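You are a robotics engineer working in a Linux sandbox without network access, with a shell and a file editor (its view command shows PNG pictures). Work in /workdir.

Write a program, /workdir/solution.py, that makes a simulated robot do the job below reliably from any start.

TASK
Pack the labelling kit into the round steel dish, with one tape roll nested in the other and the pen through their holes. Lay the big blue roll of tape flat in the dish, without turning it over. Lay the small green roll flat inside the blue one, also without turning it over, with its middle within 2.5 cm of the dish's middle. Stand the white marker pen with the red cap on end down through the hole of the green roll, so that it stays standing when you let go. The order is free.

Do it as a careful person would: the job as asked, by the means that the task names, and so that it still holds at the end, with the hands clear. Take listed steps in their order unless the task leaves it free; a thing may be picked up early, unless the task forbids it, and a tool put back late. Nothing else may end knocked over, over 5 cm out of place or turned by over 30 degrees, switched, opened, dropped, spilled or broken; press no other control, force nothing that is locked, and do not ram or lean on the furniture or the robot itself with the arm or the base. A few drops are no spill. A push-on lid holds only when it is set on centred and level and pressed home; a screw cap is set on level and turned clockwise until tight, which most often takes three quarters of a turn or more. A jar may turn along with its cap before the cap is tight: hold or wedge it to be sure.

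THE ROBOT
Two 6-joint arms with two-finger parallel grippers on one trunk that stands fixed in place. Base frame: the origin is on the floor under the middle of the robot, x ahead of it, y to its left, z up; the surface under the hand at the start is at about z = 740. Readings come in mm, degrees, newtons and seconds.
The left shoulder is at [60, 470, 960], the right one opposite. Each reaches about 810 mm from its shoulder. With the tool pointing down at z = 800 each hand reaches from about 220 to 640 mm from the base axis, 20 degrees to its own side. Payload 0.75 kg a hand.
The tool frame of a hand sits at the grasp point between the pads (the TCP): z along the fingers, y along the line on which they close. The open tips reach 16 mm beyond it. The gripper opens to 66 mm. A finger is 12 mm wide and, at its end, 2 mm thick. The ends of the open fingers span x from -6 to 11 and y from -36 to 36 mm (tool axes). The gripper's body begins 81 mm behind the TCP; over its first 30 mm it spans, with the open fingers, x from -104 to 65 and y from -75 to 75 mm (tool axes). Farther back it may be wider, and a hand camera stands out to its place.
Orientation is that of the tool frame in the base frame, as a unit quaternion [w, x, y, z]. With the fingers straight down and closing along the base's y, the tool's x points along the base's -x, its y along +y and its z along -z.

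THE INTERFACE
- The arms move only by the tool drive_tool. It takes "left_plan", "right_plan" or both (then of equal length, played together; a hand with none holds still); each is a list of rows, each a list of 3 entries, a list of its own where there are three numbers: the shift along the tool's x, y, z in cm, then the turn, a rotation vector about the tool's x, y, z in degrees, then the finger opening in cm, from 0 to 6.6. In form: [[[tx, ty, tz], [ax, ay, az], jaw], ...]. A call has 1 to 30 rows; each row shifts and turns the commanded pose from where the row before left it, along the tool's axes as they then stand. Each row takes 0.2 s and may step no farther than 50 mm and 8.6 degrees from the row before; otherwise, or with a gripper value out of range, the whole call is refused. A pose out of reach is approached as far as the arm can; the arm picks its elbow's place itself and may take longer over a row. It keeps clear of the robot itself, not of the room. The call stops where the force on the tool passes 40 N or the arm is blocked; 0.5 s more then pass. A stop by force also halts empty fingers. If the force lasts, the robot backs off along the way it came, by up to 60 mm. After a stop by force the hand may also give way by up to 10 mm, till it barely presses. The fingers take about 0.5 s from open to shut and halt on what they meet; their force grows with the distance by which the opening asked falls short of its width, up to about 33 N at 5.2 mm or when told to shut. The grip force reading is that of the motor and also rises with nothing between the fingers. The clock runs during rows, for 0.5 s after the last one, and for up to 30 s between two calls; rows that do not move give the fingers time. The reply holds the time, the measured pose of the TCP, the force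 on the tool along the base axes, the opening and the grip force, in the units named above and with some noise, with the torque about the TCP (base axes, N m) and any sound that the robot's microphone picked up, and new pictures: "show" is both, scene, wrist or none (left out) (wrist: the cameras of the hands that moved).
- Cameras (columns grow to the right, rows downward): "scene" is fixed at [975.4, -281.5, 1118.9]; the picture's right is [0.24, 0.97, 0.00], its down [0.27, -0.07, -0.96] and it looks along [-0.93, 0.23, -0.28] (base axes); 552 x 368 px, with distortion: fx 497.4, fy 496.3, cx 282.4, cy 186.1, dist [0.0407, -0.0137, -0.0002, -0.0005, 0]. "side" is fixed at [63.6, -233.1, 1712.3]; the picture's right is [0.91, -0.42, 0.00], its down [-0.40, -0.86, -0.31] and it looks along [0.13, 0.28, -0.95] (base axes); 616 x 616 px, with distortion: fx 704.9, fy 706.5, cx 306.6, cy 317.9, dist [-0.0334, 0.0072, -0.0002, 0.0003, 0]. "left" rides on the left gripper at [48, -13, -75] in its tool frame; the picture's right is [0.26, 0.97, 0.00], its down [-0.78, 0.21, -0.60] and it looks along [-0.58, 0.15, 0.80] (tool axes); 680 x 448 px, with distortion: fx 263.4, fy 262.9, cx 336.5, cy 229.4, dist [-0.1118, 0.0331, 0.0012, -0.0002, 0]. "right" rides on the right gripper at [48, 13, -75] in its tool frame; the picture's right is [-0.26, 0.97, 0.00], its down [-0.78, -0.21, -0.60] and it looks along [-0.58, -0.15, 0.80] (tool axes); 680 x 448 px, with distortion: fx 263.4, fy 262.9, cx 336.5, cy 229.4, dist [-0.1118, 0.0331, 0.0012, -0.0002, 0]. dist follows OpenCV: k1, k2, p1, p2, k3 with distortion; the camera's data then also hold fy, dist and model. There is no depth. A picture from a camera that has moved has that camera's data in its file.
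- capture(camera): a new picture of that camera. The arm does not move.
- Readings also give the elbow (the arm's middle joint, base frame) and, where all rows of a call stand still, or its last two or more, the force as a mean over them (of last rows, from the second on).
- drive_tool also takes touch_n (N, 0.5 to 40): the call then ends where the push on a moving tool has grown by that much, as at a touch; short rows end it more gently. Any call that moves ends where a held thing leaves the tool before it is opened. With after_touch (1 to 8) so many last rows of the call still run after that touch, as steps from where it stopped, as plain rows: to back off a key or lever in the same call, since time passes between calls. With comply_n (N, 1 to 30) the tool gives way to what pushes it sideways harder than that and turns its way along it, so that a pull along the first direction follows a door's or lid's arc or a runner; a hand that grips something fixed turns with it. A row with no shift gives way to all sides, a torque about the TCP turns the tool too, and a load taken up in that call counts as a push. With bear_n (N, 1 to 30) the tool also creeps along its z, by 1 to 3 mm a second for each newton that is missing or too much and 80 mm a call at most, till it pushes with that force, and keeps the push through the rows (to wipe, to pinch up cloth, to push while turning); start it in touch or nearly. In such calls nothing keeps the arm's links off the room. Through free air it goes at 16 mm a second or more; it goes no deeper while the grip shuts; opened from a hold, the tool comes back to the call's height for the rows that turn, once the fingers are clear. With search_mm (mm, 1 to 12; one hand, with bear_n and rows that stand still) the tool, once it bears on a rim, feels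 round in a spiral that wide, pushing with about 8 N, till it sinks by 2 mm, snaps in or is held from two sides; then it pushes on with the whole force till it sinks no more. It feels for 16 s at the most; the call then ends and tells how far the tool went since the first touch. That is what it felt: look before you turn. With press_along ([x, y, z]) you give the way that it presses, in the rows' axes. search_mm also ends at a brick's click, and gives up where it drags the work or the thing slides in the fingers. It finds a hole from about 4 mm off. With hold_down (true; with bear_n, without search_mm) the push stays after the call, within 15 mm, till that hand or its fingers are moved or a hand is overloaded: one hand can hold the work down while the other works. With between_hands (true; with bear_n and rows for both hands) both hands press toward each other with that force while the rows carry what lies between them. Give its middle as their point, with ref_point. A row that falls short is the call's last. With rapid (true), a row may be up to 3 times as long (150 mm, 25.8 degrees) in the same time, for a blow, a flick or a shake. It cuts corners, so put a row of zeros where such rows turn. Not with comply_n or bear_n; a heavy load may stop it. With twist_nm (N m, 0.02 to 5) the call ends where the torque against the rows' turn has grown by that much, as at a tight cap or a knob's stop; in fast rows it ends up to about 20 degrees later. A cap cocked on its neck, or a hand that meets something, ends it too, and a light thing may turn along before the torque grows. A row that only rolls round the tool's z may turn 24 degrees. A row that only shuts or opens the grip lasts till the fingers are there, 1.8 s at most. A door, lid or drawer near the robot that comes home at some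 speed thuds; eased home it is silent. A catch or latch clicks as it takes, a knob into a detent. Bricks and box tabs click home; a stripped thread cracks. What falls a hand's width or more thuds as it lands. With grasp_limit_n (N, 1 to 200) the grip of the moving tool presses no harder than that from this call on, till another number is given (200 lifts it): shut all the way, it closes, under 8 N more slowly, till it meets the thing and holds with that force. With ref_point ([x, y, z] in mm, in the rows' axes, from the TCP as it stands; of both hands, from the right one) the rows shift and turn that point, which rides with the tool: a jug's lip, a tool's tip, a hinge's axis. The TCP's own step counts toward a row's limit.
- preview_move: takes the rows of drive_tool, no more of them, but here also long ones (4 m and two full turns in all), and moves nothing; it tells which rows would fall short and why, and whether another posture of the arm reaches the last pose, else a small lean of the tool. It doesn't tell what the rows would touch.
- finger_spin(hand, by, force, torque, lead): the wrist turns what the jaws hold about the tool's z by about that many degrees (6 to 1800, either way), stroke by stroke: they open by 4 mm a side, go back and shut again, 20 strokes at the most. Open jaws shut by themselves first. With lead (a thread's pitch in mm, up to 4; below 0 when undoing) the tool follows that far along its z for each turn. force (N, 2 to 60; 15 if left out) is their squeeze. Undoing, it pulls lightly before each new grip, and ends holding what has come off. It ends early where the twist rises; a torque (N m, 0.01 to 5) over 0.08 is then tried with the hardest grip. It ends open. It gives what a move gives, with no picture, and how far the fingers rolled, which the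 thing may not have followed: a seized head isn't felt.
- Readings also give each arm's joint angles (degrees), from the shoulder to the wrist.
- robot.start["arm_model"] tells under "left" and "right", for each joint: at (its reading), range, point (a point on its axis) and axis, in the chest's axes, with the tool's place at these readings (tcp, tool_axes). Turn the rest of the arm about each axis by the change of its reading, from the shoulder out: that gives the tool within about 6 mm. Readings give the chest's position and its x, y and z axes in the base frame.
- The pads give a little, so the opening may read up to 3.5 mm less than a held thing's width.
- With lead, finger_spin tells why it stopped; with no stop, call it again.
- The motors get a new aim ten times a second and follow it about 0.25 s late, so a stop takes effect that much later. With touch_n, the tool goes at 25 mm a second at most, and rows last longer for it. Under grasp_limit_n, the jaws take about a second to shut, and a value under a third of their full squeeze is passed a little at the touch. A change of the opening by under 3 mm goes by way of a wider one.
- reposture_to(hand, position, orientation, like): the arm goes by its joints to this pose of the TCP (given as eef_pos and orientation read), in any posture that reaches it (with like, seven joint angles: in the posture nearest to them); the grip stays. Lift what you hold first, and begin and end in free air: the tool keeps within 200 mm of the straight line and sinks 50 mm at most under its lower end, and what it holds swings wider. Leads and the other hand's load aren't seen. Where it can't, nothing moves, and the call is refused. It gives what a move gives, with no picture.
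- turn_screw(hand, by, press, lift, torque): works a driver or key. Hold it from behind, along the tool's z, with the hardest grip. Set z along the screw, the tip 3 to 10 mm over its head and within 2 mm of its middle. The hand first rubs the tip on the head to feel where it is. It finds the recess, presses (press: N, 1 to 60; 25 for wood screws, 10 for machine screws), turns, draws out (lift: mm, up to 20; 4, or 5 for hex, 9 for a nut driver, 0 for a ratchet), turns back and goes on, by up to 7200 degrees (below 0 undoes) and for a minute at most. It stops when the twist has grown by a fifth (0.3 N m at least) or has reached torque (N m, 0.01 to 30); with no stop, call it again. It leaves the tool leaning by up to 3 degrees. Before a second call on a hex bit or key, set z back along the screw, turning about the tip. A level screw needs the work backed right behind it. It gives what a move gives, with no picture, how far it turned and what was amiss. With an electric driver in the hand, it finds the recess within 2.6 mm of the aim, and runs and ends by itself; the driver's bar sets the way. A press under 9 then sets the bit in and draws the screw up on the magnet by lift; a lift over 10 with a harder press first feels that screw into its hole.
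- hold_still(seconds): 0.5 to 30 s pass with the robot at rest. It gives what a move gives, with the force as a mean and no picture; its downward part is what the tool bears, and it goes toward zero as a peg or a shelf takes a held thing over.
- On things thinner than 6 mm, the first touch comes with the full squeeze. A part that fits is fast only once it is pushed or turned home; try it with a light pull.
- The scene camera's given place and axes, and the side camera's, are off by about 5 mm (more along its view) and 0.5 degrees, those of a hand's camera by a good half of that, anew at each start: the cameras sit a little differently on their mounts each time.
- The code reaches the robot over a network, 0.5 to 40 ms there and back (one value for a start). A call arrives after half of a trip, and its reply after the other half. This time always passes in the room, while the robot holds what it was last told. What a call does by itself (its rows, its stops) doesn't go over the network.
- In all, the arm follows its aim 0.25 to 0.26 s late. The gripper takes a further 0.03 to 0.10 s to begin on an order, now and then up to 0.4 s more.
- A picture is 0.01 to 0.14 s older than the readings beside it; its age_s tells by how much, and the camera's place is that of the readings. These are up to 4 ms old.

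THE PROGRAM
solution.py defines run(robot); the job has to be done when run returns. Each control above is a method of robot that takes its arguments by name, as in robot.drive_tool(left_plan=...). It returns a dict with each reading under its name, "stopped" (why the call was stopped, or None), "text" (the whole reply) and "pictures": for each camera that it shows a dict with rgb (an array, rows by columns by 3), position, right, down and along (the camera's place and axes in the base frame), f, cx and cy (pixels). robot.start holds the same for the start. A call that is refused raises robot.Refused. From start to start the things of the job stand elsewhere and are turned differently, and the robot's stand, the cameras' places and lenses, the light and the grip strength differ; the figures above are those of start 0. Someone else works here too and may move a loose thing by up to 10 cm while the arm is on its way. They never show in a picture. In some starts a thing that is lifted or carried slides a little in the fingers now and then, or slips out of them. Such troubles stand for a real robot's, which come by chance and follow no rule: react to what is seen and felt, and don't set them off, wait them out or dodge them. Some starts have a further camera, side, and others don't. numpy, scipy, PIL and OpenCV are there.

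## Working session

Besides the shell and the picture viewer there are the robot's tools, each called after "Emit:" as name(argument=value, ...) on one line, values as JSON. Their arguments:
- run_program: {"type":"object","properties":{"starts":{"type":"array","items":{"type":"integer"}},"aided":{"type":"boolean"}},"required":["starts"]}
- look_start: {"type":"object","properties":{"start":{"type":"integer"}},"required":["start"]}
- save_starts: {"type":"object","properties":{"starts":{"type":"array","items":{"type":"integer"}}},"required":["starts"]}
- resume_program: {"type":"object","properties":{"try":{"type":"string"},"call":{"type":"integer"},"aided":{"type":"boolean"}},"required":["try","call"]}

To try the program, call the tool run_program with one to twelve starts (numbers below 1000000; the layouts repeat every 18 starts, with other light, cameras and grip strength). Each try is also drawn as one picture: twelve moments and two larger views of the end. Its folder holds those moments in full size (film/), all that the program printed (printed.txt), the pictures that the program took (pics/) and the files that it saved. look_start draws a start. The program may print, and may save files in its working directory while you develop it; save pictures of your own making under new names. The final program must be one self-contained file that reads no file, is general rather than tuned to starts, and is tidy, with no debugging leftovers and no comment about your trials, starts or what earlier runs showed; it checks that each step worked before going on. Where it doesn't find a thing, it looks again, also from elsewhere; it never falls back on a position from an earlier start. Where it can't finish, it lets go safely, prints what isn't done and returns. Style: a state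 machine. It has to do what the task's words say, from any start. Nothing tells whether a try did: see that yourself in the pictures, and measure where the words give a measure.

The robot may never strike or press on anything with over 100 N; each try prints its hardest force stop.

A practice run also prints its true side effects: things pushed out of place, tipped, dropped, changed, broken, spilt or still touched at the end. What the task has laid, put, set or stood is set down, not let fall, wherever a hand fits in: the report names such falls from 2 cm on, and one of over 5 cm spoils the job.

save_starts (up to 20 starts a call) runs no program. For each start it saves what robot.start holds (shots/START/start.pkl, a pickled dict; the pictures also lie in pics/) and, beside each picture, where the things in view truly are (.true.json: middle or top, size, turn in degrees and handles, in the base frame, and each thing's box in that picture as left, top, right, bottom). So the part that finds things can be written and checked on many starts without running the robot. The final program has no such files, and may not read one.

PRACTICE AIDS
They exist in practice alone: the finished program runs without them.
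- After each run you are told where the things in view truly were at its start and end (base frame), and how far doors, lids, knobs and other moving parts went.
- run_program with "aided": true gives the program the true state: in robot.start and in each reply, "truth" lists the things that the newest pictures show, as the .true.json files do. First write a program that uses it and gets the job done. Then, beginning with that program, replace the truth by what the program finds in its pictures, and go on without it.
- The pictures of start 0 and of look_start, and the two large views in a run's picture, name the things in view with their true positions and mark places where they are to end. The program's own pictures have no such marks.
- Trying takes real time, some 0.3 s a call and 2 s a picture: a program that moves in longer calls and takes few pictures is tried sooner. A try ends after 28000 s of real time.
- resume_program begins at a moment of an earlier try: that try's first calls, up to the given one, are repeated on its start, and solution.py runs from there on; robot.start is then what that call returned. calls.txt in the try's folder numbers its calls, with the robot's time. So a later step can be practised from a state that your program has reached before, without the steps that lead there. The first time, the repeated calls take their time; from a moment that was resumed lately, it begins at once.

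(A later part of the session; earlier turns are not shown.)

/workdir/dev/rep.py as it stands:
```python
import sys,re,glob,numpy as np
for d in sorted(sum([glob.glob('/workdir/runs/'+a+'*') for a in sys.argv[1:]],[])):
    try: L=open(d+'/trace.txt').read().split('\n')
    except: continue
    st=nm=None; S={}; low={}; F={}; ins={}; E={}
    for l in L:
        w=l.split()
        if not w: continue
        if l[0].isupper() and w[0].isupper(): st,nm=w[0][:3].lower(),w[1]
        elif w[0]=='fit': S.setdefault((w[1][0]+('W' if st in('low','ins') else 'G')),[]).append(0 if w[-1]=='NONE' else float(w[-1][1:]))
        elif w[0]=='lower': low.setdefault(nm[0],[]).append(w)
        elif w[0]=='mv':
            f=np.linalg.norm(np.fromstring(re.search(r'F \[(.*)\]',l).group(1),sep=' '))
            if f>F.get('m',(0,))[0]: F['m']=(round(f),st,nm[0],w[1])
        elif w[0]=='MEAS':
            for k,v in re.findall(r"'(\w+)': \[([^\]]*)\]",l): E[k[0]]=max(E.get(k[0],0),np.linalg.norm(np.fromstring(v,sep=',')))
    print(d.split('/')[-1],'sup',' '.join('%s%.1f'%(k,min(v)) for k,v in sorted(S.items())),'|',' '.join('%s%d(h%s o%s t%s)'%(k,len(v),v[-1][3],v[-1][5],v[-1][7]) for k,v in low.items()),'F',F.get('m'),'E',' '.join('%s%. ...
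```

Emit:
run_program(starts=[200,201,202,203,204,205,206,207,208])

```text
start 200: the program ran to its end; ended at 244 s after 119 calls; force stops 0; side effects: none; picture: runs/017_start200/film.png
truly, at the start (base frame, mm): masking tape middle [274.0, 166.0, 752.0], turned -123.0 degrees; steel parts dish middle [280.0, -60.0, 761.0], turned 100.0 degrees; insulating tape middle [348.0, -201.0, 749.0], turned 31.0 degrees; parts dish top [280.0, -60.0, 754.0], turned 100.0 degrees; marker pen middle [392.0, 174.0, 749.0], turned 100.0 degrees; dial cord pulley middle [447.0, 165.0, 756.0], turned to 0.0 degrees (shut 0.0, open 360.0); three pulley bracket middle [455.0, 162.0, 753.0], turned -90.0 degrees; dial cord pulley middle [456.0, 167.0, 747.0], turned to -0.0 degrees (shut 0.0, open 360.0); dial cord pulley middle [457.0, 183.0, 744.0], turned to -0.0 degrees (shut 0.0, open 360.0); snapped dial cord middle [497.0, 204.0, 751.0]; 6 mm pan head screw middle [496.0, 191.0, 742.0], turned -158.0 degrees; split washer middle [479.0, 234.0, 740.0], turned -28.0 degrees; 7 mm pan head screw middle [477.0, 245.0, 742.0], turned 147.0 degrees; 7 mm pan head screw middle [442.0, 277.0, 742.0], turned -39.0 degrees; 6 mm pan head screw middle [502.0, 238.0, 744.0], turned -68.0 degrees; 5 mm pan head screw middle [508.0, 219.0, 742.0], turned -19.0 degrees
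truly, at the end (base frame, mm): masking tape middle [284.0, -62.0, 766.0], turned -69.0 degrees; steel parts dish middle [281.0, -60.0, 761.0], turned 99.0 degrees; insulating tape middle [284.0, -55.0, 763.0], turned -83.0 degrees; parts dish top [281.0, -60.0, 754.0], turned 99.0 degrees; marker pen middle [284.0, -54.0, 821.0], turned -110.0 degrees; 12.2 mm crowned washer middle [457.0, 302.0, 743.0], turned -19.0 degrees; pulled tone knob middle [465.0, -405.0, 749.0], turned -10.0 degrees; pulled tuning knob middle [480.0, -350.0, 749.0], turned -90.0 degrees; dial pointer carriage middle [488.0, 329.0, 747.0], turned -86.0 degrees; 13 mm flat washer middle [473.0, 279.0, 740.0], turned -39.0 degrees; 7 mm pan head screw middle [487.0, 312.0, 742.0], turned 6.0 degrees; 5 mm pan head screw middle [470.0, 245.0, 742.0], turned 107.0 degrees; 7 mm pan head screw middle [477.0, 245.0, 742.0], turned 147.0 degrees; 5 mm pan head screw middle [501.0, 296.0, 742.0], turned 19.0 degrees; 6 mm pan head screw middle [508.0, 308.0, 742.0], turned -10.0 degrees; pulled tone knob middle [515.0, -395.0, 749.0], turned -50.0 degrees
truly, parts that move: dial cord pulley turns from 0 (shut) to 360 (open) degrees: 0 at the start, 0 to 0 on the way, 0 at the end; dial cord pulley turns from 0 (shut) to 360 (open) degrees: -0 at the start, -0 to -0 on the way, -0 at the end; dial cord pulley turns from 0 (shut) to 360 (open) degrees: -0 at the start, -0 to -0 on the way, -0 at the end; dial cord pulley turns from 0 (shut) to 360 (open) degrees: -0 at the start, -0 to -0 on the way, -0 at the end; dial cord pulley turns from 0 (shut) to 360 (open) degrees: -0 at the start, -0 to -0 on the way, -0 at the end; dial cord pulley turns from 0 (shut) to 360 (open) degrees: -0 at the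 start, -0 to -0 on the way, -0 at the end
cho sea app gra car low rel ins cho sea app gra car low rel ins cho sea app gra car low rel ins cho fin res
RESULT ['blue', 'green', 'pen'] {'blue': 1, 'green': 1, 'pen': 1} calls 119 t 244.2 shift [array([-0.5,  0.6,  0.5]), array([-3.4, -1.4,  5. ])]

start 201: the program ran to its end; ended at 284 s after 140 calls; force stops 0; side effects: none; picture: runs/017_start201/film.png
truly, at the start (base frame, mm): masking tape middle [331.0, 282.0, 752.0], turned -66.0 degrees; steel parts dish middle [303.0, 5.0, 761.0], turned 56.0 degrees; insulating tape middle [398.0, -246.0, 749.0], turned 96.0 degrees; parts dish top [303.0, 5.0, 754.0], turned 56.0 degrees; marker pen middle [435.0, 160.0, 749.0], turned -90.0 degrees; pulled tuning knob middle [530.0, -300.0, 749.0], turned -90.0 degrees; pulled tone knob middle [515.0, -355.0, 749.0], turned -10.0 degrees; sorting tray middle [528.0, -35.0, 750.0], turned -90.0 degrees; dial cord pulley middle [497.0, 215.0, 756.0], turned to 0.0 degrees (shut 0.0, open 360.0); pulled tone knob middle [565.0, -345.0, 749.0], turned -50.0 degrees; three pulley bracket middle [505.0, 212.0, 753.0], turned -90.0 degrees; tuner circuit board middle [630.0, -225.0, 749.0], turned -82.0 degrees; dial cord pulley middle [507.0, 233.0, 744.0], turned to -0.0 degrees (shut 0.0, open 360.0); snapped dial cord middle [547.0, 254.0, 751.0]; sponge middle [470.0, -520.0, 756.0]; 12.8 mm crowned washer middle [564.0, 296.0, 740.0], turned -56.0 degrees
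truly, at the end (base frame, mm): masking tape middle [300.0, 1.0, 766.0], turned 154.0 degrees; steel parts dish middle [303.0, 5.0, 761.0], turned 56.0 degrees; insulating tape middle [308.0, 3.0, 763.0], turned 66.0 degrees; parts dish top [303.0, 5.0, 754.0], turned 56.0 degrees; marker pen middle [305.0, 3.0, 821.0], turned -95.0 degrees; pulled tone knob middle [515.0, -355.0, 749.0], turned -10.0 degrees; dial cord pulley middle [497.0, 215.0, 756.0], turned to 0.0 degrees (shut 0.0, open 360.0); sponge middle [470.0, -520.0, 756.0]; pulled tuning knob middle [530.0, -300.0, 749.0], turned -90.0 degrees; dial cord pulley middle [507.0, 233.0, 744.0], turned to -0.0 degrees (shut 0.0, open 360.0); three pulley bracket middle [505.0, 212.0, 753.0], turned -90.0 degrees; 5 mm pan head screw middle [536.0, 263.0, 742.0], turned -81.0 degrees; snapped dial cord middle [547.0, 254.0, 751.0]; 5 mm pan head screw middle [544.0, 271.0, 742.0], turned 14.0 degrees; pulled tone knob middle [565.0, -345.0, 749.0], turned -50.0 degrees; 12.8 mm crowned washer middle [561.0, 348.0, 740.0], turned -73.0 degrees
truly, parts that move: dial cord pulley turns from 0 (shut) to 360 (open) degrees: 0 at the start, 0 to 0 on the way, 0 at the end; dial cord pulley turns from 0 (shut) to 360 (open) degrees: -0 at the start, -0 to -0 on the way, -0 at the end; bath start button slides from 0 (shut) to 2 (open) mm: -0 at the start, -0 to -0 on the way, -0 at the end; dial cord pulley turns from 0 (shut) to 360 (open) degrees: -0 at the start, -0 to -0 on the way, -0 at the end; dial cord pulley turns from 0 (shut) to 360 (open) degrees: -0 at the start, -0 to -0 on the way, -0 at the end
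cho sea app gra bac cho sea app cho sea app gra car low rel ins cho sea app gra car low rel ins cho sea app gra car low rel ins cho fin res
RESULT ['blue', 'green', 'pen'] {'blue': 3, 'green': 1, 'pen': 1} calls 140 t 284.0 shift [array([ 1.3,  1. , -4.2]), array([-3.5,  1. ,  5.9])]

start 202: the program ran to its end; ended at 272 s after 136 calls; force stops 0; side effects: none; picture: runs/017_start202/film.png
truly, at the start (base frame, mm): masking tape middle [292.0, 201.0, 752.0], turned -7.0 degrees; steel parts dish middle [278.0, -24.0, 761.0], turned -90.0 degrees; insulating tape middle [260.0, -154.0, 749.0], turned -58.0 degrees; parts dish top [278.0, -24.0, 754.0], turned -90.0 degrees; marker pen middle [382.0, 179.0, 749.0], turned 88.0 degrees; sorting tray middle [478.0, -85.0, 750.0], turned -90.0 degrees; dial cord pulley middle [447.0, 165.0, 756.0], turned to 0.0 degrees (shut 0.0, open 360.0); three pulley bracket middle [455.0, 162.0, 753.0], turned -90.0 degrees; dial cord pulley middle [457.0, 183.0, 744.0], turned to -0.0 degrees (shut 0.0, open 360.0); snapped dial cord middle [497.0, 204.0, 751.0]; 7 mm pan head screw middle [442.0, 277.0, 742.0], turned -39.0 degrees; 7 mm pan head screw middle [448.0, 278.0, 742.0], turned -36.0 degrees; 7 mm pan head screw middle [477.0, 246.0, 742.0], turned 147.0 degrees; 5 mm pan head screw middle [454.0, 275.0, 742.0], turned 119.0 degrees; 5 mm pan head screw middle [447.0, 285.0, 742.0], turned -8.0 degrees; 5 mm pan head screw middle [442.0, 289.0, 742.0], turned 93.0 degrees
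truly, at the end (base frame, mm): masking tape middle [280.0, -29.0, 766.0], turned 36.0 degrees; steel parts dish middle [278.0, -24.0, 761.0], turned -90.0 degrees; insulating tape middle [280.0, -21.0, 763.0], turned -169.0 degrees; parts dish top [278.0, -24.0, 754.0], turned -90.0 degrees; marker pen middle [280.0, -20.0, 821.0], turned -140.0 degrees; 8 mm pan head screw middle [456.0, 303.0, 746.0], turned 52.0 degrees; 7 mm pan head screw middle [442.0, 277.0, 742.0], turned -39.0 degrees; pulled tone knob middle [465.0, -405.0, 749.0], turned -10.0 degrees; 12.2 mm crowned washer middle [457.0, 302.0, 743.0], turned -19.0 degrees; 7 mm pan head screw middle [448.0, 278.0, 742.0], turned -36.0 degrees; pulled tuning knob middle [480.0, -350.0, 749.0], turned -90.0 degrees; 13 mm flat washer middle [473.0, 279.0, 740.0], turned -39.0 degrees; pulled tone knob middle [515.0, -395.0, 749.0], turned -50.0 degrees; split washer middle [479.0, 234.0, 740.0], turned -28.0 degrees; dial cord pulley middle [447.0, 165.0, 756.0], turned to 0.0 degrees (shut 0.0, open 360.0); dial cord pulley middle [457.0, 183.0, 744.0], turned to -0.0 degrees (shut 0.0, open 360.0)
truly, parts that move: dial cord pulley turns from 0 (shut) to 360 (open) degrees: 0 at the start, 0 to 0 on the way, 0 at the end; dial cord pulley turns from 0 (shut) to 360 (open) degrees: -0 at the start, -0 to -0 on the way, -0 at the end; dial cord pulley turns from 0 (shut) to 360 (open) degrees: 0 at the start, 0 to 0 on the way, 0 at the end; dial cord pulley turns from 0 (shut) to 360 (open) degrees: -0 at the start, -0 to -0 on the way, -0 at the end; dial cord pulley turns from 0 (shut) to 360 (open) degrees: -0 at the start, -0 to -0 on the way, -0 at the end; dial cord pulley turns from 0 (shut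) to 360 (open) degrees: -0 at the start, -0 to -0 on the way, -0 at the end
cho sea app gra car low rel ins cho sea app gra car low rel ins cho sea app gra los cho sea app gra car low rel ins cho fin res
  !! call 87 stopped in row 1 (left hand): the held thing left the tool; the commanded pose is now the measured one ["left joints allow a turn about the tool's z of: [60.0, -280.0]", 'stopped in row 1 (left hand): the held thing left the tool; the commanded pose is now the measured one']
RESULT ['blue', 'green', 'pen'] {'blue': 1, 'green': 1, 'pen': 2} calls 136 t 272.5 shift [array([-3.1,  0.4, -3. ]), array([ 1.6,  2.3, -1.1])]

start 203: the program ran to its end; ended at 262 s after 127 calls; force stops 0; side effects: none; picture: runs/017_start203/film.png
truly, at the start (base frame, mm): masking tape middle [375.0, 267.0, 752.0], turned -72.0 degrees; steel parts dish middle [394.0, 28.0, 761.0], turned 86.0 degrees; insulating tape middle [532.0, -227.0, 749.0], turned 150.0 degrees; parts dish top [394.0, 28.0, 754.0], turned 86.0 degrees; marker pen middle [536.0, 189.0, 749.0], turned -113.0 degrees; dial cord pulley middle [597.0, 215.0, 756.0], turned to 0.0 degrees (shut 0.0, open 360.0); three pulley bracket middle [605.0, 212.0, 753.0], turned -90.0 degrees; dial cord pulley middle [607.0, 233.0, 744.0], turned to -0.0 degrees (shut 0.0, open 360.0); snapped dial cord middle [647.0, 254.0, 751.0]; pulled tuning knob middle [630.0, -300.0, 749.0], turned -90.0 degrees; pulled tone knob middle [615.0, -355.0, 749.0], turned -10.0 degrees; sorting tray middle [628.0, -35.0, 750.0], turned -90.0 degrees; 12.8 mm crowned washer middle [664.0, 296.0, 740.0], turned -56.0 degrees; snapped dial cord middle [700.0, 252.0, 748.0]; dial pointer carriage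 middle [638.0, 379.0, 747.0], turned -86.0 degrees; 12.8 mm crowned washer middle [661.0, 348.0, 740.0], turned -73.0 degrees
truly, at the end (base frame, mm): masking tape middle [394.0, 22.0, 766.0], turned 134.0 degrees; steel parts dish middle [393.0, 27.0, 761.0], turned 88.0 degrees; insulating tape middle [396.0, 29.0, 763.0], turned -140.0 degrees; parts dish top [393.0, 27.0, 754.0], turned 88.0 degrees; marker pen middle [396.0, 31.0, 821.0], turned -94.0 degrees; sponge middle [570.0, -520.0, 756.0]; pulled tone knob middle [615.0, -355.0, 749.0], turned -10.0 degrees; dial cord pulley middle [597.0, 215.0, 756.0], turned to 0.0 degrees (shut 0.0, open 360.0); dial cord pulley middle [620.0, 422.0, 749.0], turned to -0.0 degrees (shut 0.0, open 360.0); dial cord pulley middle [607.0, 233.0, 744.0], turned to -0.0 degrees (shut 0.0, open 360.0); pulled tuning knob middle [630.0, -300.0, 749.0], turned -90.0 degrees; dial cord pulley middle [606.0, 217.0, 747.0], turned to -0.0 degrees (shut 0.0, open 360.0); three pulley bracket middle [605.0, 212.0, 753.0], turned -90.0 degrees; two pulley bracket middle [630.0, 410.0, 746.0], turned -90.0 degrees; dial pointer carriage middle [638.0, 379.0, 747.0], turned -86.0 degrees; dial cord pulley middle [650.0, 401.0, 749.0], turned to -0.0 degrees (shut 0.0, open 360.0)
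truly, parts that move: dial cord pulley turns from 0 (shut) to 360 (open) degrees: 0 at the start, 0 to 0 on the way, 0 at the end; dial cord pulley turns from 0 (shut) to 360 (open) degrees: -0 at the start, -0 to -0 on the way, -0 at the end; dial cord pulley turns from 0 (shut) to 360 (open) degrees: -0 at the start, -0 to -0 on the way, -0 at the end; dial cord pulley turns from 0 (shut) to 360 (open) degrees: -0 at the start, -0 to -0 on the way, -0 at the end; dial cord pulley turns from 0 (shut) to 360 (open) degrees: -0 at the start, -0 to -0 on the way, -0 at the end
cho sea app gra car low rel ins cho sea app gra car low rel ins cho sea app gra car low rel ins cho fin res
RESULT ['blue', 'green', 'pen'] {'blue': 1, 'green': 1, 'pen': 1} calls 127 t 262.2 shift [array([ 1.9, -1. ,  1.8]), array([-2.4,  1.8,  2.3])]

start 204: the program ran to its end; ended at 256 s after 125 calls; force stops 0; side effects: none; picture: runs/017_start204/film.png
truly, at the start (base frame, mm): masking tape middle [459.0, 239.0, 752.0], turned 88.0 degrees; steel parts dish middle [468.0, -33.0, 761.0], turned -179.0 degrees; insulating tape middle [373.0, -167.0, 749.0], turned 28.0 degrees; parts dish top [468.0, -33.0, 754.0], turned -179.0 degrees; marker pen middle [564.0, 222.0, 749.0], turned 90.0 degrees; dial cord pulley middle [597.0, 215.0, 756.0], turned to 0.0 degrees (shut 0.0, open 360.0); three pulley bracket middle [605.0, 212.0, 753.0], turned -90.0 degrees; dial cord pulley middle [607.0, 233.0, 744.0], turned to -0.0 degrees (shut 0.0, open 360.0); sorting tray middle [628.0, -35.0, 750.0], turned -90.0 degrees; pulled tuning knob middle [630.0, -300.0, 749.0], turned -90.0 degrees; snapped dial cord middle [647.0, 254.0, 751.0]; pulled tone knob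 middle [615.0, -355.0, 749.0], turned -10.0 degrees
truly, at the end (base frame, mm): masking tape middle [467.0, -33.0, 766.0], turned 121.0 degrees; steel parts dish middle [466.0, -32.0, 761.0], turned -178.0 degrees; insulating tape middle [474.0, -33.0, 763.0], turned -22.0 degrees; parts dish top [466.0, -32.0, 754.0], turned -178.0 degrees; marker pen middle [474.0, -34.0, 821.0], turned -16.0 degrees; 7 mm pan head screw middle [592.0, 327.0, 742.0], turned -39.0 degrees; 5 mm pan head screw middle [592.0, 339.0, 742.0], turned 93.0 degrees; 5 mm pan head screw middle [597.0, 335.0, 742.0], turned -8.0 degrees; 7 mm pan head screw middle [598.0, 328.0, 742.0], turned -36.0 degrees; 4 mm pan head screw middle [599.0, 345.0, 742.0], turned -156.0 degrees; 5 mm pan head screw middle [599.0, 340.0, 742.0], turned 68.0 degrees; 7 mm pan head screw middle [599.0, 353.0, 742.0], turned 179.0 degrees; 5 mm pan head screw middle [604.0, 349.0, 745.0], turned -96.0 degrees; 8 mm pan head screw middle [606.0, 353.0, 746.0], turned 52.0 degrees; 5 mm pan head screw middle [604.0, 359.0, 742.0], turned -162.0 degrees; 4 mm pan head screw middle [604.0, 345.0, 742.0], turned 53.0 degrees
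truly, parts that move: dial cord pulley turns from 0 (shut) to 360 (open) degrees: 0 at the start, 0 to 0 on the way, 0 at the end; dial cord pulley turns from 0 (shut) to 360 (open) degrees: -0 at the start, -0 to -0 on the way, -0 at the end; dial cord pulley turns from 0 (shut) to 360 (open) degrees: 0 at the start, 0 to 0 on the way, 0 at the end; dial cord pulley turns from 0 (shut) to 360 (open) degrees: -0 at the start, -0 to -0 on the way, -0 at the end; dial cord pulley turns from 0 (shut) to 360 (open) degrees: -0 at the start, -0 to -0 on the way, -0 at the end
cho sea app gra car low rel ins cho sea app gra car low rel ins cho sea app gra car low rel ins cho fin res
RESULT ['blue', 'green', 'pen'] {'blue': 1, 'green': 1, 'pen': 1} calls 125 t 256.0 shift [array([0.6, 2.6, 0.1]), array([-2.2, -1.9,  3.8])]

start 205: the program ran to its end; ended at 254 s after 121 calls; force stops 0; side effects: none; picture: runs/017_start205/film.png
truly, at the start (base frame, mm): masking tape middle [250.0, 196.0, 752.0], turned -91.0 degrees; steel parts dish middle [271.0, -20.0, 761.0], turned 7.0 degrees; insulating tape middle [321.0, -229.0, 749.0], turned -106.0 degrees; parts dish top [271.0, -20.0, 754.0], turned 7.0 degrees; marker pen middle [399.0, 85.0, 749.0], turned -89.0 degrees; dial cord pulley middle [447.0, 165.0, 756.0], turned to 0.0 degrees (shut 0.0, open 360.0); three pulley bracket middle [455.0, 162.0, 753.0], turned -90.0 degrees; dial cord pulley middle [457.0, 183.0, 744.0], turned to -0.0 degrees (shut 0.0, open 360.0); snapped dial cord middle [497.0, 204.0, 751.0]; 6 mm pan head screw middle [496.0, 191.0, 742.0], turned -158.0 degrees; 5 mm pan head screw middle [486.0, 213.0, 742.0], turned -81.0 degrees; 6 mm pan head screw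 middle [502.0, 238.0, 744.0], turned -68.0 degrees; dial cord spring middle [514.0, 223.0, 742.0], turned -19.0 degrees; 6 mm hex nut middle [518.0, 237.0, 741.0], turned -68.0 degrees; snapped dial cord middle [550.0, 202.0, 748.0]; 12.8 mm crowned washer middle [514.0, 246.0, 740.0], turned -56.0 degrees
truly, at the end (base frame, mm): masking tape middle [276.0, -22.0, 766.0], turned -32.0 degrees; steel parts dish middle [271.0, -21.0, 761.0], turned 8.0 degrees; insulating tape middle [269.0, -20.0, 763.0], turned 174.0 degrees; parts dish top [271.0, -21.0, 754.0], turned 8.0 degrees; marker pen middle [274.0, -19.0, 821.0], turned 106.0 degrees; pulled tone knob middle [465.0, -405.0, 749.0], turned -10.0 degrees; dial cord pulley middle [470.0, 372.0, 749.0], turned to -0.0 degrees (shut 0.0, open 360.0); pulled tuning knob middle [480.0, -350.0, 749.0], turned -90.0 degrees; two pulley bracket middle [480.0, 360.0, 746.0], turned -90.0 degrees; dial pointer carriage middle [488.0, 329.0, 747.0], turned -86.0 degrees; pulled tone knob middle [515.0, -395.0, 749.0], turned -50.0 degrees; dial cord pulley middle [447.0, 165.0, 756.0], turned to 0.0 degrees (shut 0.0, open 360.0); snapped dial cord middle [497.0, 204.0, 751.0]; sponge middle [420.0, -570.0, 756.0]; three pulley bracket middle [455.0, 162.0, 753.0], turned -90.0 degrees; 12.8 mm crowned washer middle [514.0, 246.0, 740.0], turned -56.0 degrees
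truly, parts that move: dial cord pulley turns from 0 (shut) to 360 (open) degrees: 0 at the start, 0 to 0 on the way, 0 at the end; dial cord pulley turns from 0 (shut) to 360 (open) degrees: -0 at the start, -0 to -0 on the way, -0 at the end; dial cord pulley turns from 0 (shut) to 360 (open) degrees: -0 at the start, -0 to -0 on the way, -0 at the end; dial cord pulley turns from 0 (shut) to 360 (open) degrees: -0 at the start, -0 to -0 on the way, -0 at the end; dial cord pulley turns from 0 (shut) to 360 (open) degrees: -0 at the start, -0 to -0 on the way, -0 at the end; dial cord pulley turns from 0 (shut) to 360 (open) degrees: -0 at the start, -0 to -0 on the way, 0 at the end
cho sea app gra car low rel ins cho sea app gra car low rel ins cho sea app gra car low rel ins cho fin res
RESULT ['blue', 'green', 'pen'] {'blue': 1, 'green': 1, 'pen': 1} calls 121 t 254.5 shift [array([-5.7,  0.2,  1.1]), array([-4.1, -0.4,  3.2])]

start 206: the program ran to its end; ended at 253 s after 123 calls; force stops 0; side effects: none; picture: runs/017_start206/film.png
truly, at the start (base frame, mm): masking tape middle [344.0, 224.0, 752.0], turned -109.0 degrees; steel parts dish middle [291.0, -11.0, 761.0], turned -14.0 degrees; insulating tape middle [432.0, -329.0, 749.0], turned 108.0 degrees; parts dish top [291.0, -11.0, 754.0], turned -14.0 degrees; marker pen middle [429.0, 27.0, 749.0], turned -86.0 degrees; dial cord pulley middle [497.0, 115.0, 756.0], turned to 0.0 degrees (shut 0.0, open 360.0); three pulley bracket middle [505.0, 112.0, 753.0], turned -90.0 degrees; dial cord pulley middle [507.0, 133.0, 744.0], turned to -0.0 degrees (shut 0.0, open 360.0); 7 mm pan head screw middle [492.0, 227.0, 742.0], turned -39.0 degrees; snapped dial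 cord middle [547.0, 154.0, 751.0]; 7 mm pan head screw middle [498.0, 228.0, 742.0], turned -36.0 degrees; 5 mm pan head screw middle [504.0, 225.0, 742.0], turned 119.0 degrees; 7 mm pan head screw middle [527.0, 195.0, 742.0], turned 147.0 degrees; 5 mm pan head screw middle [504.0, 231.0, 742.0], turned 174.0 degrees; 6 mm pan head screw middle [512.0, 229.0, 742.0], turned -112.0 degrees; 6 mm pan head screw middle [517.0, 231.0, 742.0], turned 79.0 degrees
truly, at the end (base frame, mm): masking tape middle [292.0, -13.0, 766.0], turned -67.0 degrees; steel parts dish middle [290.0, -10.0, 761.0], turned -13.0 degrees; insulating tape middle [298.0, -11.0, 763.0], turned 90.0 degrees; parts dish top [290.0, -10.0, 754.0], turned -13.0 degrees; marker pen middle [300.0, -11.0, 821.0], turned 105.0 degrees; two pulley bracket middle [530.0, 310.0, 746.0], turned -90.0 degrees; pulled tuning knob middle [530.0, -400.0, 749.0], turned -90.0 degrees; pulled tone knob middle [515.0, -455.0, 749.0], turned -10.0 degrees; dial pointer carriage middle [538.0, 279.0, 747.0], turned -86.0 degrees; pulled tone knob middle [565.0, -445.0, 749.0], turned -50.0 degrees; cross screwdriver middle [505.0, 560.0, 755.0], turned -82.0 degrees; dial cord pulley middle [497.0, 115.0, 756.0], turned to 0.0 degrees (shut 0.0, open 360.0); snapped dial cord middle [547.0, 154.0, 751.0]; sorting tray middle [528.0, -135.0, 750.0], turned -90.0 degrees; sponge middle [470.0, -620.0, 756.0]; three pulley bracket middle [505.0, 112.0, 753.0], turned -90.0 degrees
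truly, parts that move: dial cord pulley turns from 0 (shut) to 360 (open) degrees: 0 at the start, 0 to 0 on the way, 0 at the end; dial cord pulley turns from 0 (shut) to 360 (open) degrees: -0 at the start, -0 to -0 on the way, -0 at the end; dial cord pulley turns from 0 (shut) to 360 (open) degrees: 0 at the start, 0 to 0 on the way, 0 at the end; dial cord pulley turns from 0 (shut) to 360 (open) degrees: -0 at the start, -0 to -0 on the way, -0 at the end; dial cord pulley turns from 0 (shut) to 360 (open) degrees: -0 at the start, -0 to -0 on the way, -0 at the end; receiver volume knob turns from 0 (shut) to 270 (open) degrees: 0 at the start, 0 to 0 on the way, 0 at the end; receiver band knob turns from 0 (shut) to 120 (open) degrees: 0 at the start, 0 to 0 on the way, 0 at the end
cho sea app gra car low rel ins cho sea app gra car low rel ins cho sea app cho sea app gra car low rel ins cho fin res
RESULT ['blue', 'green', 'pen'] {'blue': 1, 'green': 1, 'pen': 2} calls 123 t 253.3 shift [array([-3.4,  2.7,  7.9]), array([-2. ,  0.8,  1.1])]

start 207: the program ran to its end; ended at 297 s after 142 calls; force stops 0; side effects: none; picture: runs/017_start207/film.png
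truly, at the start (base frame, mm): masking tape middle [281.0, 284.0, 752.0], turned -152.0 degrees; steel parts dish middle [338.0, -79.0, 761.0], turned -94.0 degrees; insulating tape middle [342.0, -303.0, 749.0], turned 32.0 degrees; parts dish top [338.0, -79.0, 754.0], turned -94.0 degrees; marker pen middle [372.0, 121.0, 749.0], turned 107.0 degrees; pulled tuning knob middle [480.0, -350.0, 749.0], turned -90.0 degrees; dial cord pulley middle [447.0, 165.0, 756.0], turned to 0.0 degrees (shut 0.0, open 360.0); pulled tone knob middle [465.0, -405.0, 749.0], turned -10.0 degrees; three pulley bracket middle [455.0, 162.0, 753.0], turned -90.0 degrees; pulled tone knob middle [515.0, -395.0, 749.0], turned -50.0 degrees; dial cord pulley middle [457.0, 183.0, 744.0], turned to -0.0 degrees (shut 0.0, open 360.0); tuner circuit board middle [580.0, -275.0, 749.0], turned -82.0 degrees; snapped dial cord middle [497.0, 204.0, 751.0]; sorting tray middle [478.0, -85.0, 750.0], turned -90.0 degrees; dial cord spring middle [514.0, 223.0, 742.0], turned -19.0 degrees; snapped dial cord middle [550.0, 202.0, 748.0]
truly, at the end (base frame, mm): masking tape middle [345.0, -81.0, 766.0], turned -77.0 degrees; steel parts dish middle [338.0, -81.0, 761.0], turned -91.0 degrees; insulating tape middle [340.0, -79.0, 763.0], turned -46.0 degrees; parts dish top [338.0, -81.0, 754.0], turned -91.0 degrees; marker pen middle [341.0, -79.0, 821.0], turned -44.0 degrees; pulled tone knob middle [465.0, -405.0, 749.0], turned -10.0 degrees; pulled tuning knob middle [480.0, -350.0, 749.0], turned -90.0 degrees; two pulley bracket middle [480.0, 360.0, 746.0], turned -90.0 degrees; dial pointer carriage middle [488.0, 329.0, 747.0], turned -86.0 degrees; pulled tone knob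 middle [515.0, -395.0, 749.0], turned -50.0 degrees; dial cord pulley middle [447.0, 165.0, 756.0], turned to 0.0 degrees (shut 0.0, open 360.0); dial cord pulley middle [457.0, 183.0, 744.0], turned to -0.0 degrees (shut 0.0, open 360.0); sponge middle [420.0, -570.0, 756.0]; snapped dial cord middle [497.0, 204.0, 751.0]; three pulley bracket middle [455.0, 162.0, 753.0], turned -90.0 degrees; tuner circuit board middle [580.0, -275.0, 749.0], turned -82.0 degrees
truly, parts that move: dial cord pulley turns from 0 (shut) to 360 (open) degrees: 0 at the start, 0 to 0 on the way, 0 at the end; dial cord pulley turns from 0 (shut) to 360 (open) degrees: -0 at the start, -0 to -0 on the way, -0 at the end; dial cord pulley turns from 0 (shut) to 360 (open) degrees: -0 at the start, -0 to -0 on the way, -0 at the end; dial cord pulley turns from 0 (shut) to 360 (open) degrees: -0 at the start, -0 to -0 on the way, -0 at the end; bath start button slides from 0 (shut) to 2 (open) mm: -0 at the start, -0 to -0 on the way, -0 at the end; dial cord pulley turns from 0 (shut) to 360 (open) degrees: -0 at the start, -0 to -0 on the way, -0 at the end
cho sea app gra car low rel ins cho sea app gra car low rel ins cho sea app gra car low ris car low rel ins cho fin res
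RESULT ['blue', 'green', 'pen'] {'blue': 1, 'green': 1, 'pen': 2} calls 142 t 297.2 shift [array([-0.7, -0.2,  7.4]), array([ 2.9,  3.3, -2.9])]

start 208: the program ran to its end; ended at 298 s after 146 calls; force stops 0; side effects: none; picture: runs/017_start208/film.png
truly, at the start (base frame, mm): masking tape middle [266.0, 179.0, 752.0], turned -95.0 degrees; steel parts dish middle [265.0, -67.0, 761.0], turned 31.0 degrees; insulating tape middle [333.0, -245.0, 749.0], turned 69.0 degrees; parts dish top [265.0, -67.0, 754.0], turned 31.0 degrees; marker pen middle [391.0, 126.0, 749.0], turned -70.0 degrees; pulled tuning knob middle [480.0, -400.0, 749.0], turned -90.0 degrees; dial cord pulley middle [447.0, 115.0, 756.0], turned to 0.0 degrees (shut 0.0, open 360.0); tuner circuit board middle [580.0, -325.0, 749.0], turned -82.0 degrees; three pulley bracket middle [455.0, 112.0, 753.0], turned -90.0 degrees; pulled tone knob middle [465.0, -455.0, 749.0], turned -10.0 degrees; pulled tone knob middle [515.0, -445.0, 749.0], turned -50.0 degrees; dial cord pulley middle [457.0, 133.0, 744.0], turned to -0.0 degrees (shut 0.0, open 360.0); snapped dial cord middle [497.0, 154.0, 751.0]; sorting tray middle [478.0, -135.0, 750.0], turned -90.0 degrees; 7 mm pan head screw middle [442.0, 227.0, 742.0], turned -39.0 degrees; 6 mm pan head screw middle [496.0, 141.0, 742.0], turned -158.0 degrees
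truly, at the end (base frame, mm): masking tape middle [267.0, -69.0, 766.0], turned -15.0 degrees; steel parts dish middle [265.0, -67.0, 761.0], turned 31.0 degrees; insulating tape middle [265.0, -73.0, 763.0], turned 28.0 degrees; parts dish top [265.0, -67.0, 754.0], turned 31.0 degrees; marker pen middle [264.0, -72.0, 821.0], turned -97.0 degrees; dial cord pulley middle [470.0, 322.0, 749.0], turned to -0.0 degrees (shut 0.0, open 360.0); two pulley bracket middle [479.0, 310.0, 746.0], turned -90.0 degrees; pulled tuning knob middle [480.0, -400.0, 749.0], turned -90.0 degrees; 5 mm pan head screw middle [449.0, 240.0, 742.0], turned 68.0 degrees; 5 mm pan head screw middle [447.0, 235.0, 742.0], turned -8.0 degrees; 4 mm pan head screw middle [454.0, 245.0, 742.0], turned 53.0 degrees; 7 mm pan head screw middle [442.0, 227.0, 742.0], turned -39.0 degrees; 7 mm pan head screw middle [448.0, 228.0, 742.0], turned -36.0 degrees; 7 mm pan head screw middle [454.0, 237.0, 742.0], turned 114.0 degrees; 5 mm pan head screw middle [461.0, 245.0, 742.0], turned 61.0 degrees; 5 mm pan head screw middle [453.0, 231.0, 742.0], turned 174.0 degrees
truly, parts that move: dial cord pulley turns from 0 (shut) to 360 (open) degrees: 0 at the start, 0 to 0 on the way, 0 at the end; dial cord pulley turns from 0 (shut) to 360 (open) degrees: -0 at the start, -0 to -0 on the way, -0 at the end; dial cord pulley turns from 0 (shut) to 360 (open) degrees: -0 at the start, -0 to -0 on the way, -0 at the end; dial cord pulley turns from 0 (shut) to 360 (open) degrees: -0 at the start, -0 to -0 on the way, -0 at the end; dial cord pulley turns from 0 (shut) to 360 (open) degrees: -0 at the start, -0 to -0 on the way, -0 at the end
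cho sea app gra car low rel ins cho sea app gra car low rel ins cho sea app gra car low rel ins cho fin res
RESULT ['blue', 'green', 'pen'] {'blue': 1, 'green': 1, 'pen': 1} calls 146 t 297.7 shift [array([-4.4, -0.7,  3.4]), array([-0.5,  1.7, -0.6])]
```

```bash
cd /workdir; python3 dev/rep.py 017 2>&1 | cut -c1-230 | head -50; echo; sed -n '/^GRASP pen/,/^CARRY pen/p' runs/017_start202/trace.txt | grep -v "pic call" | cut -c1-190 | head -40
```

```text
017_start200 sup bG2.2 bW2.3 dW1.6 gG2.4 gW1.6 pG1.3 pW1.9 | b4(h-0.4 o3.7 t0.3) g4(h0.1 o0.9 t0.5) p4(h0.5 o1.2 t0.3) F (14, 'low', 'g', '57') E 
017_start201 sup bG0.0 bW2.3 dW1.8 gG2.2 gW2.1 pG2.5 pW1.6 | b4(h-0.1 o0.6 t0.5) g4(h0.6 o1.9 t0.4) p6(h0.4 o1.3 t0.2) F (26, 'gra', 'p', '91') E 
017_start202 sup bG1.7 bW2.3 dW1.7 gG1.6 gW1.8 pG1.7 pW2.0 | b4(h0.1 o1.0 t0.3) g4(h0.2 o0.4 t1.1) p5(h0.4 o0.4 t0.8) F (17, 'gra', 'p', '84') E 
017_start203 sup bG2.4 bW2.4 dW1.7 gG2.4 gW2.3 pG2.3 pW1.9 | b4(h-0.4 o2.4 t0.3) g5(h3.8 o3.5 t0.4) p4(h0.3 o2.3 t0.6) F (22, 'fin', 'N', '126') E 
017_start204 sup bG2.4 bW2.3 dW1.6 gG1.6 gW1.7 pG1.5 pW1.8 | b4(h0.3 o1.3 t0.5) g5(h1.8 o2.3 t0.6) p4(h0.4 o0.8 t0.5) F (22, 'rel', 'b', '33') E 
017_start205 sup bG1.9 bW2.3 dW1.7 gG2.0 gW1.8 pG2.1 pW2.0 | b4(h-0.4 o1.7 t0.2) g4(h0.4 o2.7 t0.3) p4(h1.2 o3.9 t0.8) F (19, 'gra', 'p', '82') E 
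017_start206 sup bG2.0 bW2.3 dW1.7 gG1.3 gW2.0 pG2.0 pW1.8 | b4(h0.4 o1.1 t0.5) g4(h-0.1 o1.4 t0.2) p4(h0.3 o0.6 t0.2) F (20, 'gra', 'p', '89') E 
017_start207 sup bG1.9 bW2.0 dW1.6 gG2.0 gW2.2 pG2.1 pW1.7 | b4(h2.0 o3.6 t0.9) g4(h0.3 o1.4 t0.4) p8(h0.7 o2.4 t0.6) F (21, 'low', 'b', '27') E 
017_start208 sup bG2.2 bW2.2 dW1.5 gG2.1 gW0.0 pG1.9 pW1.9 | b5(h0.0 o1.5 t0.1) g7(h-0.1 o2.5 t0.1) p5(h0.7 o0.3 t0.8) F (26, 'rel', 'b', '42') E 

GRASP pen call 79 t 148.3
  mv 80 l [382. 221. 795.] err [ 1.6 -1.5  1. ] [-0.4  0.1  0.1] q [  23.   26.  118.   55.   40. -117.] o 33.0 F [ 7. -2. -1.] 
    fit pen 1 [374.1 114.1 747.1] [ 5.5 57.   0.5] s2.1
  mv 82 l [382. 197. 757.] err [-0.6  0.7  1.9] [-0.   0.1  0.1] q [  26.   33.  115.   60.   35. -121.] o 32.3 F [-8.  7.  6.] 
    fit pen 1 [374.  114.2 746.7] [ 5.6 57.   0.6] s1.7
  mv 84 l [382. 197. 754.] err [0.1 0.2 4.1] [-0.2 -0.1 -0.2] q [  26.   33.  115.   60.   35. -121.] o 32.0 F [-11.   9.  10.] 
  mv 86 l [383. 197. 818.] err [ 0.3  0.  -1.8] [0.  0.2 0.1] q [  26.   24.  115.   51.   41. -109.] o 0.0 F [ 5. -3. -2.] 
LOST pen call 86 t 159.9
  !! call 87 stopped in row 1 (left hand): the held thing left the tool; the commanded pose is now the measured one ["left joints allow a turn about the tool's z of: [60.0, -280.0]", 'stoppe
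  mv 87 l [383. 197. 886.] err [ -0.7   0.3 -69.2] [ 0.1  0.2 -0.1] q [  26.   24.  115.   51.   41. -108.] o 0.0 F [-0.  2.  1.] EARLY
  mv 88 l [ 300.  350. 1000.] err [-1.1  0.1 -0.7] [ 0.1 -0.9  0.8] q [ 27. -16. 119.  -1.  77.  28.] o 66.0 F [ 2. -1. -1.] 
CHOOSE pen call 88 t 166.4
SEARCH pen call 88 t 166.4
  where {'dish': (array([279., -23., 781.]), array([ 0., -0.,  1.])), 'blue': (array([281., -27., 779.]), array([ 0., -0.,  1.])), 'green': (array([282., -19., 773.]), array([0., 0., 1.])), 
APPROACH pen call 90 t 166.4
  mv 91 l [384. 229. 870.] err [ 1.7  1.7 -1.1] [ 0.2 -0.3  0.2] q [ 22.  14. 117.  44.  46.  79.] o 66.0 F [-0.  1. -1.] 
    fit pen 1 [372.8 124.8 747. ] [ 6.  57.  -0.8] s2.0
GRASP pen call 92 t 172.6
  mv 93 l [383. 225. 793.] err [2.  0.9 0.6] [-0.  -0.2  0.1] q [ 25.  25. 116.  42.  37.  75.] o 33.0 F [ 0. -0. -1.] 
    fit pen 1 [369.4 125.6 747.7] [ 6.1 57.  -0.3] s2.2
  mv 95 l [378. 206. 754.] err [ 1.5 -0.8  2.3] [-0.1 -0.5 -0.1] q [ 29.  31. 115.  47.  32.  72.] o 33.0 F [-2.  1.  2.] 
    fit pen 1 [369.3 125.6 747.8] [ 6.1 57.   0.3] s2.0
  mv 97 l [378. 206. 753.] err [ 1.7 -0.2  2.9] [-0.2 -0.3  0.5] q [ 29.  31. 115.  47.  32.  73.] o 32.6 F [-3.  3.  4.] 
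  mv 99 l [380. 206. 816.] err [-0.8  1.6 -4. ] [0.5 0.4 0.2] q [ 29.  23. 115.  38.  39.  84.] o 15.6 F [ 5. -2. -4.] 
CARRY pen call 99 t 184.1
```

```bash
cd /workdir; sed -n '/^CARRY pen/,$p' runs/017_start207/trace.txt | grep -v "pic call\|fit blue\|fit dish\|fit green" | cut -c1-170 | head -40; echo; grep -E "^[A-Z]|lower|inspect" runs/017_start208/trace.txt | cut -c1-100 | head -70
```

```text
CARRY pen call 86 t 166.1
  mv 88 l [341. -72. 889.] err [-0.6 -1.8 -1.3] [ 0.1  0.3 -0.2] q [  72.   37.   97. -124.   38.  142.] o 15.6 F [ 2. -6. -2.] 
LOWER pen call 88 t 174.1
  mv 89 r [ 386. -186.  904.] err [-1.2  0.2  0.8] [ 0.1 -0.   0.1] q [  23.   19.  105.   49.   63. -113.] o 65.5 F [-9. -4. -2.] 
  mv 91 r [ 436. -152.  904.] err [-1.6 -0.6  0.2] [0.  0.2 0.1] q [  26.   42.   66.   38.   92. -119.] o 65.5 F [-1. -2. -0.] 
    fit pen 2 [347.1 -74.8 818.6] [ 5.4  0.7 57. ] s2.2
   lower -1 h 52.7 off 2.8 tilt 4.5 [-1.5 -2.3  0. ]
  mv 94 l [338. -75. 872.] err [2.2 0.4 1.6] [ 0.  -0.5  0.3] q [  73.   40.   96. -124.   41.  139.] o 15.6 F [ 1. -3. -2.] 
  mv 96 r [ 386. -186.  904.] err [ 1.1  0.1 -3. ] [-0.   0.3 -0.4] q [  23.   20.  105.   49.   63. -113.] o 65.5 F [ 8.  2. -2.] 
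    fit pen 2 [351.6 -72.7 803. ] [ 1.  -0.7 57.3] s1.8
   lower 0 h 37.3 off 3.7 tilt 1.8 [ 3.6 -1.   0. ]
  mv 99 l [337. -76. 872.] err [ 1.1  0.5 -2.8] [ 0.3 -0.  -0.2] q [  73.   40.   96. -121.   39.  135.] o 15.6 F [ 2. -9. -5.] 
  mv 101 r [ 436. -152.  904.] err [ 1.9  0.1 -0.3] [0.2 0.1 0.1] q [  26.   43.   65.   38.   92. -119.] o 65.5 F [-18.  -8.  -2.] 
    fit pen 2 [348.8 -71.  799.5] [ 2.3 -3.2 57.2] s2.2
   lower 0 h 33.6 off 1.2 tilt 1.0 [0.9 0.7 0. ]
  mv 104 l [337. -75. 845.] err [1.2 0.1 3.2] [-0.1 -0.3 -0.1] q [  73.   43.   96. -126.   42.  141.] o 15.6 F [ 1. -4. -3.] 
  mv 106 r [ 386. -186.  904.] err [ 0.6  0.4 -0.4] [-0.   0.1  0.1] q [  23.   20.  105.   48.   63. -113.] o 65.5 F [8. 3. 0.] 
    fit pen 2 [348.2 -70.4 777.8] [ 1.4 -1.8 57.3] s2.4
   lower 1 h 11.9 off 1.4 tilt 0.7 [1.3 0.2 0. ]
RISE pen call 108 t 216.5
  mv 109 l [338. -74. 891.] err [-0.7  2.  -4.7] [0.3 0.2 0.1] q [  73.   38.   97. -121.   39.  135.] o 15.6 F [-2.  3. -2.] 
  mv 110 r [ 387. -186.  970.] err [ 1.5 -0.9 -1.3] [-0.2  0.1 -0.2] q [  23.   14.   99.   45.   71. -104.] o 65.5 F [-1. -0. -3.] 
  mv 111 r [ 300. -350. 1000.] err [-1.   0.8  3.4] [ 0.6 -0.9  0.3] q [ 27. -17. 119.   0.  77.  26.] o 65.5 F [-1. -0. -0.] 
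CARRY pen call 111 t 226.1
  mv 112 l [334. -75. 891.] err [-0.1 -0.9  0.2] [-0.2 -0.  -0.1] q [  71.   36.   99. -132.   35.  142.] o 15.6 F [  3. -10.  -2.] 
LOWER pen call 112 t 227.8
  mv 113 r [ 345. -205.  916.] err [-0.2  0.   0.1] [-0.3 -0.3 -0. ] q [  25.    4.  125.   57.   46. -104.] o 65.5 F [-2. -2. -2.] 
  mv 115 r [ 403. -173.  904.] err [-1.2 -2.  -2.6] [-0.1  0.3  0.1] q [  24.   27.   94.   44.   72. -115.] o 65.5 F [-10.  -5.  -2.] 
    fit pen 2 [347.7 -74.9 820.4] [ 1.9 -2.8 57.2] s2.3
   lower -1 h 55.5 off 3.7 tilt 0.5 [-3.6  1.1  0. ]
  mv 118 l [338. -75. 872.] err [-0.  -0.3  0.8] [ 0.  -0.2 -0. ] q [  71.   39.   99. -136.   36.  145.] o 15.6 F [ 2. -2. -2.] 
  mv 120 r [ 345. -205.  916.] err [-0.7  1.4 -0.3] [ 0.2 -0.1  0.1] q [  25.    4.  125.   57.   46. -105.] o 65.5 F [ 7.  4. -2.] 
    fit pen 2 [350.6 -74.8 801.8] [ 1.9 -2.  57.2] s2.0
   lower 0 h 37.0 off 0.1 tilt 0.3 [-0.1  0.1  0. ]
  mv 123 l [338. -76. 846.] err [0.2 0.1 0.4] [ 0.3 -0.2  0. ] q [  71.   42.   98. -138.   38.  148.] o 15.6 F [-1.  4. -3.] 
  mv 125 r [ 403. -173.  904.] err [-0.9 -0.4 -2.4] [-0.1  0.   0. ] q [  24.   27.   93.   44.   72. -115.] o 65.5 F [ 5.  0. -1.] 
    fit pen 2 [350.3 -74.8 775.2] [ 1.6 -2.6 57.2] s2.1
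   lower 1 h 10.5 off 0.9 tilt 0.5 [ 0.6 -0.7  0. ]
  mv 128 l [338. -76. 835.] err [1.7 0.6 1.4] [ 0.1 -0.3 -0. ] q [  71.   44.   98. -140.   39.  150.] o 15.6 F [-1.  4. -1.] 
  mv 130 r [ 345. -205.  916.] err [1.1 1.8 0.7] [ 0.2  0.1 -0.4] q [  25.    4.  125.   57.   46. -104.] o 65.5 F [10.  3.  0.] 

CHOOSE None call 0 t 0.0
SEARCH blue call 0 t 0.0
APPROACH blue call 0 t 0.0
GRASP blue call 3 t 11.5
CARRY blue call 10 t 22.8
LOWER blue call 13 t 30.5
   lower -1 h 60.5 off 23.0 tilt 3.5 [-19.8 -11.9   0. ]
   lower 0 h 36.5 off 3.3 tilt 0.6 [2.2 2.4 0. ]
   lower 0 h 36.8 off 1.8 tilt 0.6 [ 1.7 -0.2  0. ]
   lower 1 h 8.6 off 2.2 tilt 0.8 [ 1.5 -1.6  0. ]
   lower 2 h 0.0 off 1.5 tilt 0.1 [ 0.9 -1.2  0. ]
RELEASE blue call 38 t 72.8
INSPECT blue call 43 t 84.1
   inspect blue [ 0.3 -3.  -0.2] 0.3
CHOOSE blue call 46 t 88.2
SEARCH green call 46 t 88.2
APPROACH green call 46 t 88.2
GRASP green call 48 t 94.6
CARRY green call 55 t 105.5
LOWER green call 56 t 108.7
   lower -1 h 57.1 off 11.6 tilt 3.1 [-11.5   1.    0. ]
   lower 0 h 35.3 off 2.8 tilt 1.1 [ 1.7 -2.2  0. ]
   lower 0 h 36.4 off 3.1 tilt 1.2 [2.7 1.4 0. ]
   lower 0 h 29.4 off 1.9 tilt 2.0 [-0.6 -1.8  0. ]
   lower 0 h 35.1 off 1.9 tilt 0.1 [1.8 0.7 0. ]
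   lower 1 h 7.0 off 1.7 tilt 0.8 [ 0.2 -1.7  0. ]
   lower 2 h -0.1 off 2.5 tilt 0.1 [ 2.4 -0.8  0. ]
RELEASE green call 91 t 173.3
INSPECT green call 96 t 186.8
   inspect blue [ 1.8 -1.   0. ] 0.0
   inspect green [-2.3 -4.2  0. ] 0.5
CHOOSE green call 99 t 191.1
SEARCH pen call 99 t 191.1
APPROACH pen call 99 t 191.1
GRASP pen call 101 t 197.9
CARRY pen call 108 t 209.9
LOWER pen call 111 t 218.8
   lower -1 h 62.2 off 24.6 tilt 3.0 [-8.3 23.1  0. ]
   lower 0 h 36.7 off 3.2 tilt 0.8 [2.7 1.8 0. ]
   lower 0 h 35.4 off 2.4 tilt 0.6 [-1.6  1.8  0. ]
   lower 1 h 8.8 off 1.7 tilt 0.3 [ 1.6 -0.6  0. ]
   lower 2 h 0.7 off 0.3 tilt 0.8 [0.2 0.2 0. ]
RELEASE pen call 136 t 269.5
INSPECT pen call 141 t 283.3
   inspect blue [ 1.8 -1.8  0. ] 0.0
   inspect green [-1.7 -4.7  0. ] 0.2
   inspect pen [0.5 0.1 0.3] 0.4
CHOOSE pen call 144 t 287.3
FINISH None call 144 t 287.3
RESULT ['blue', 'green', 'pen'] {'blue': 1, 'green': 1, 'pen': 1} calls 146 t 297.7 shift [array([-4
```

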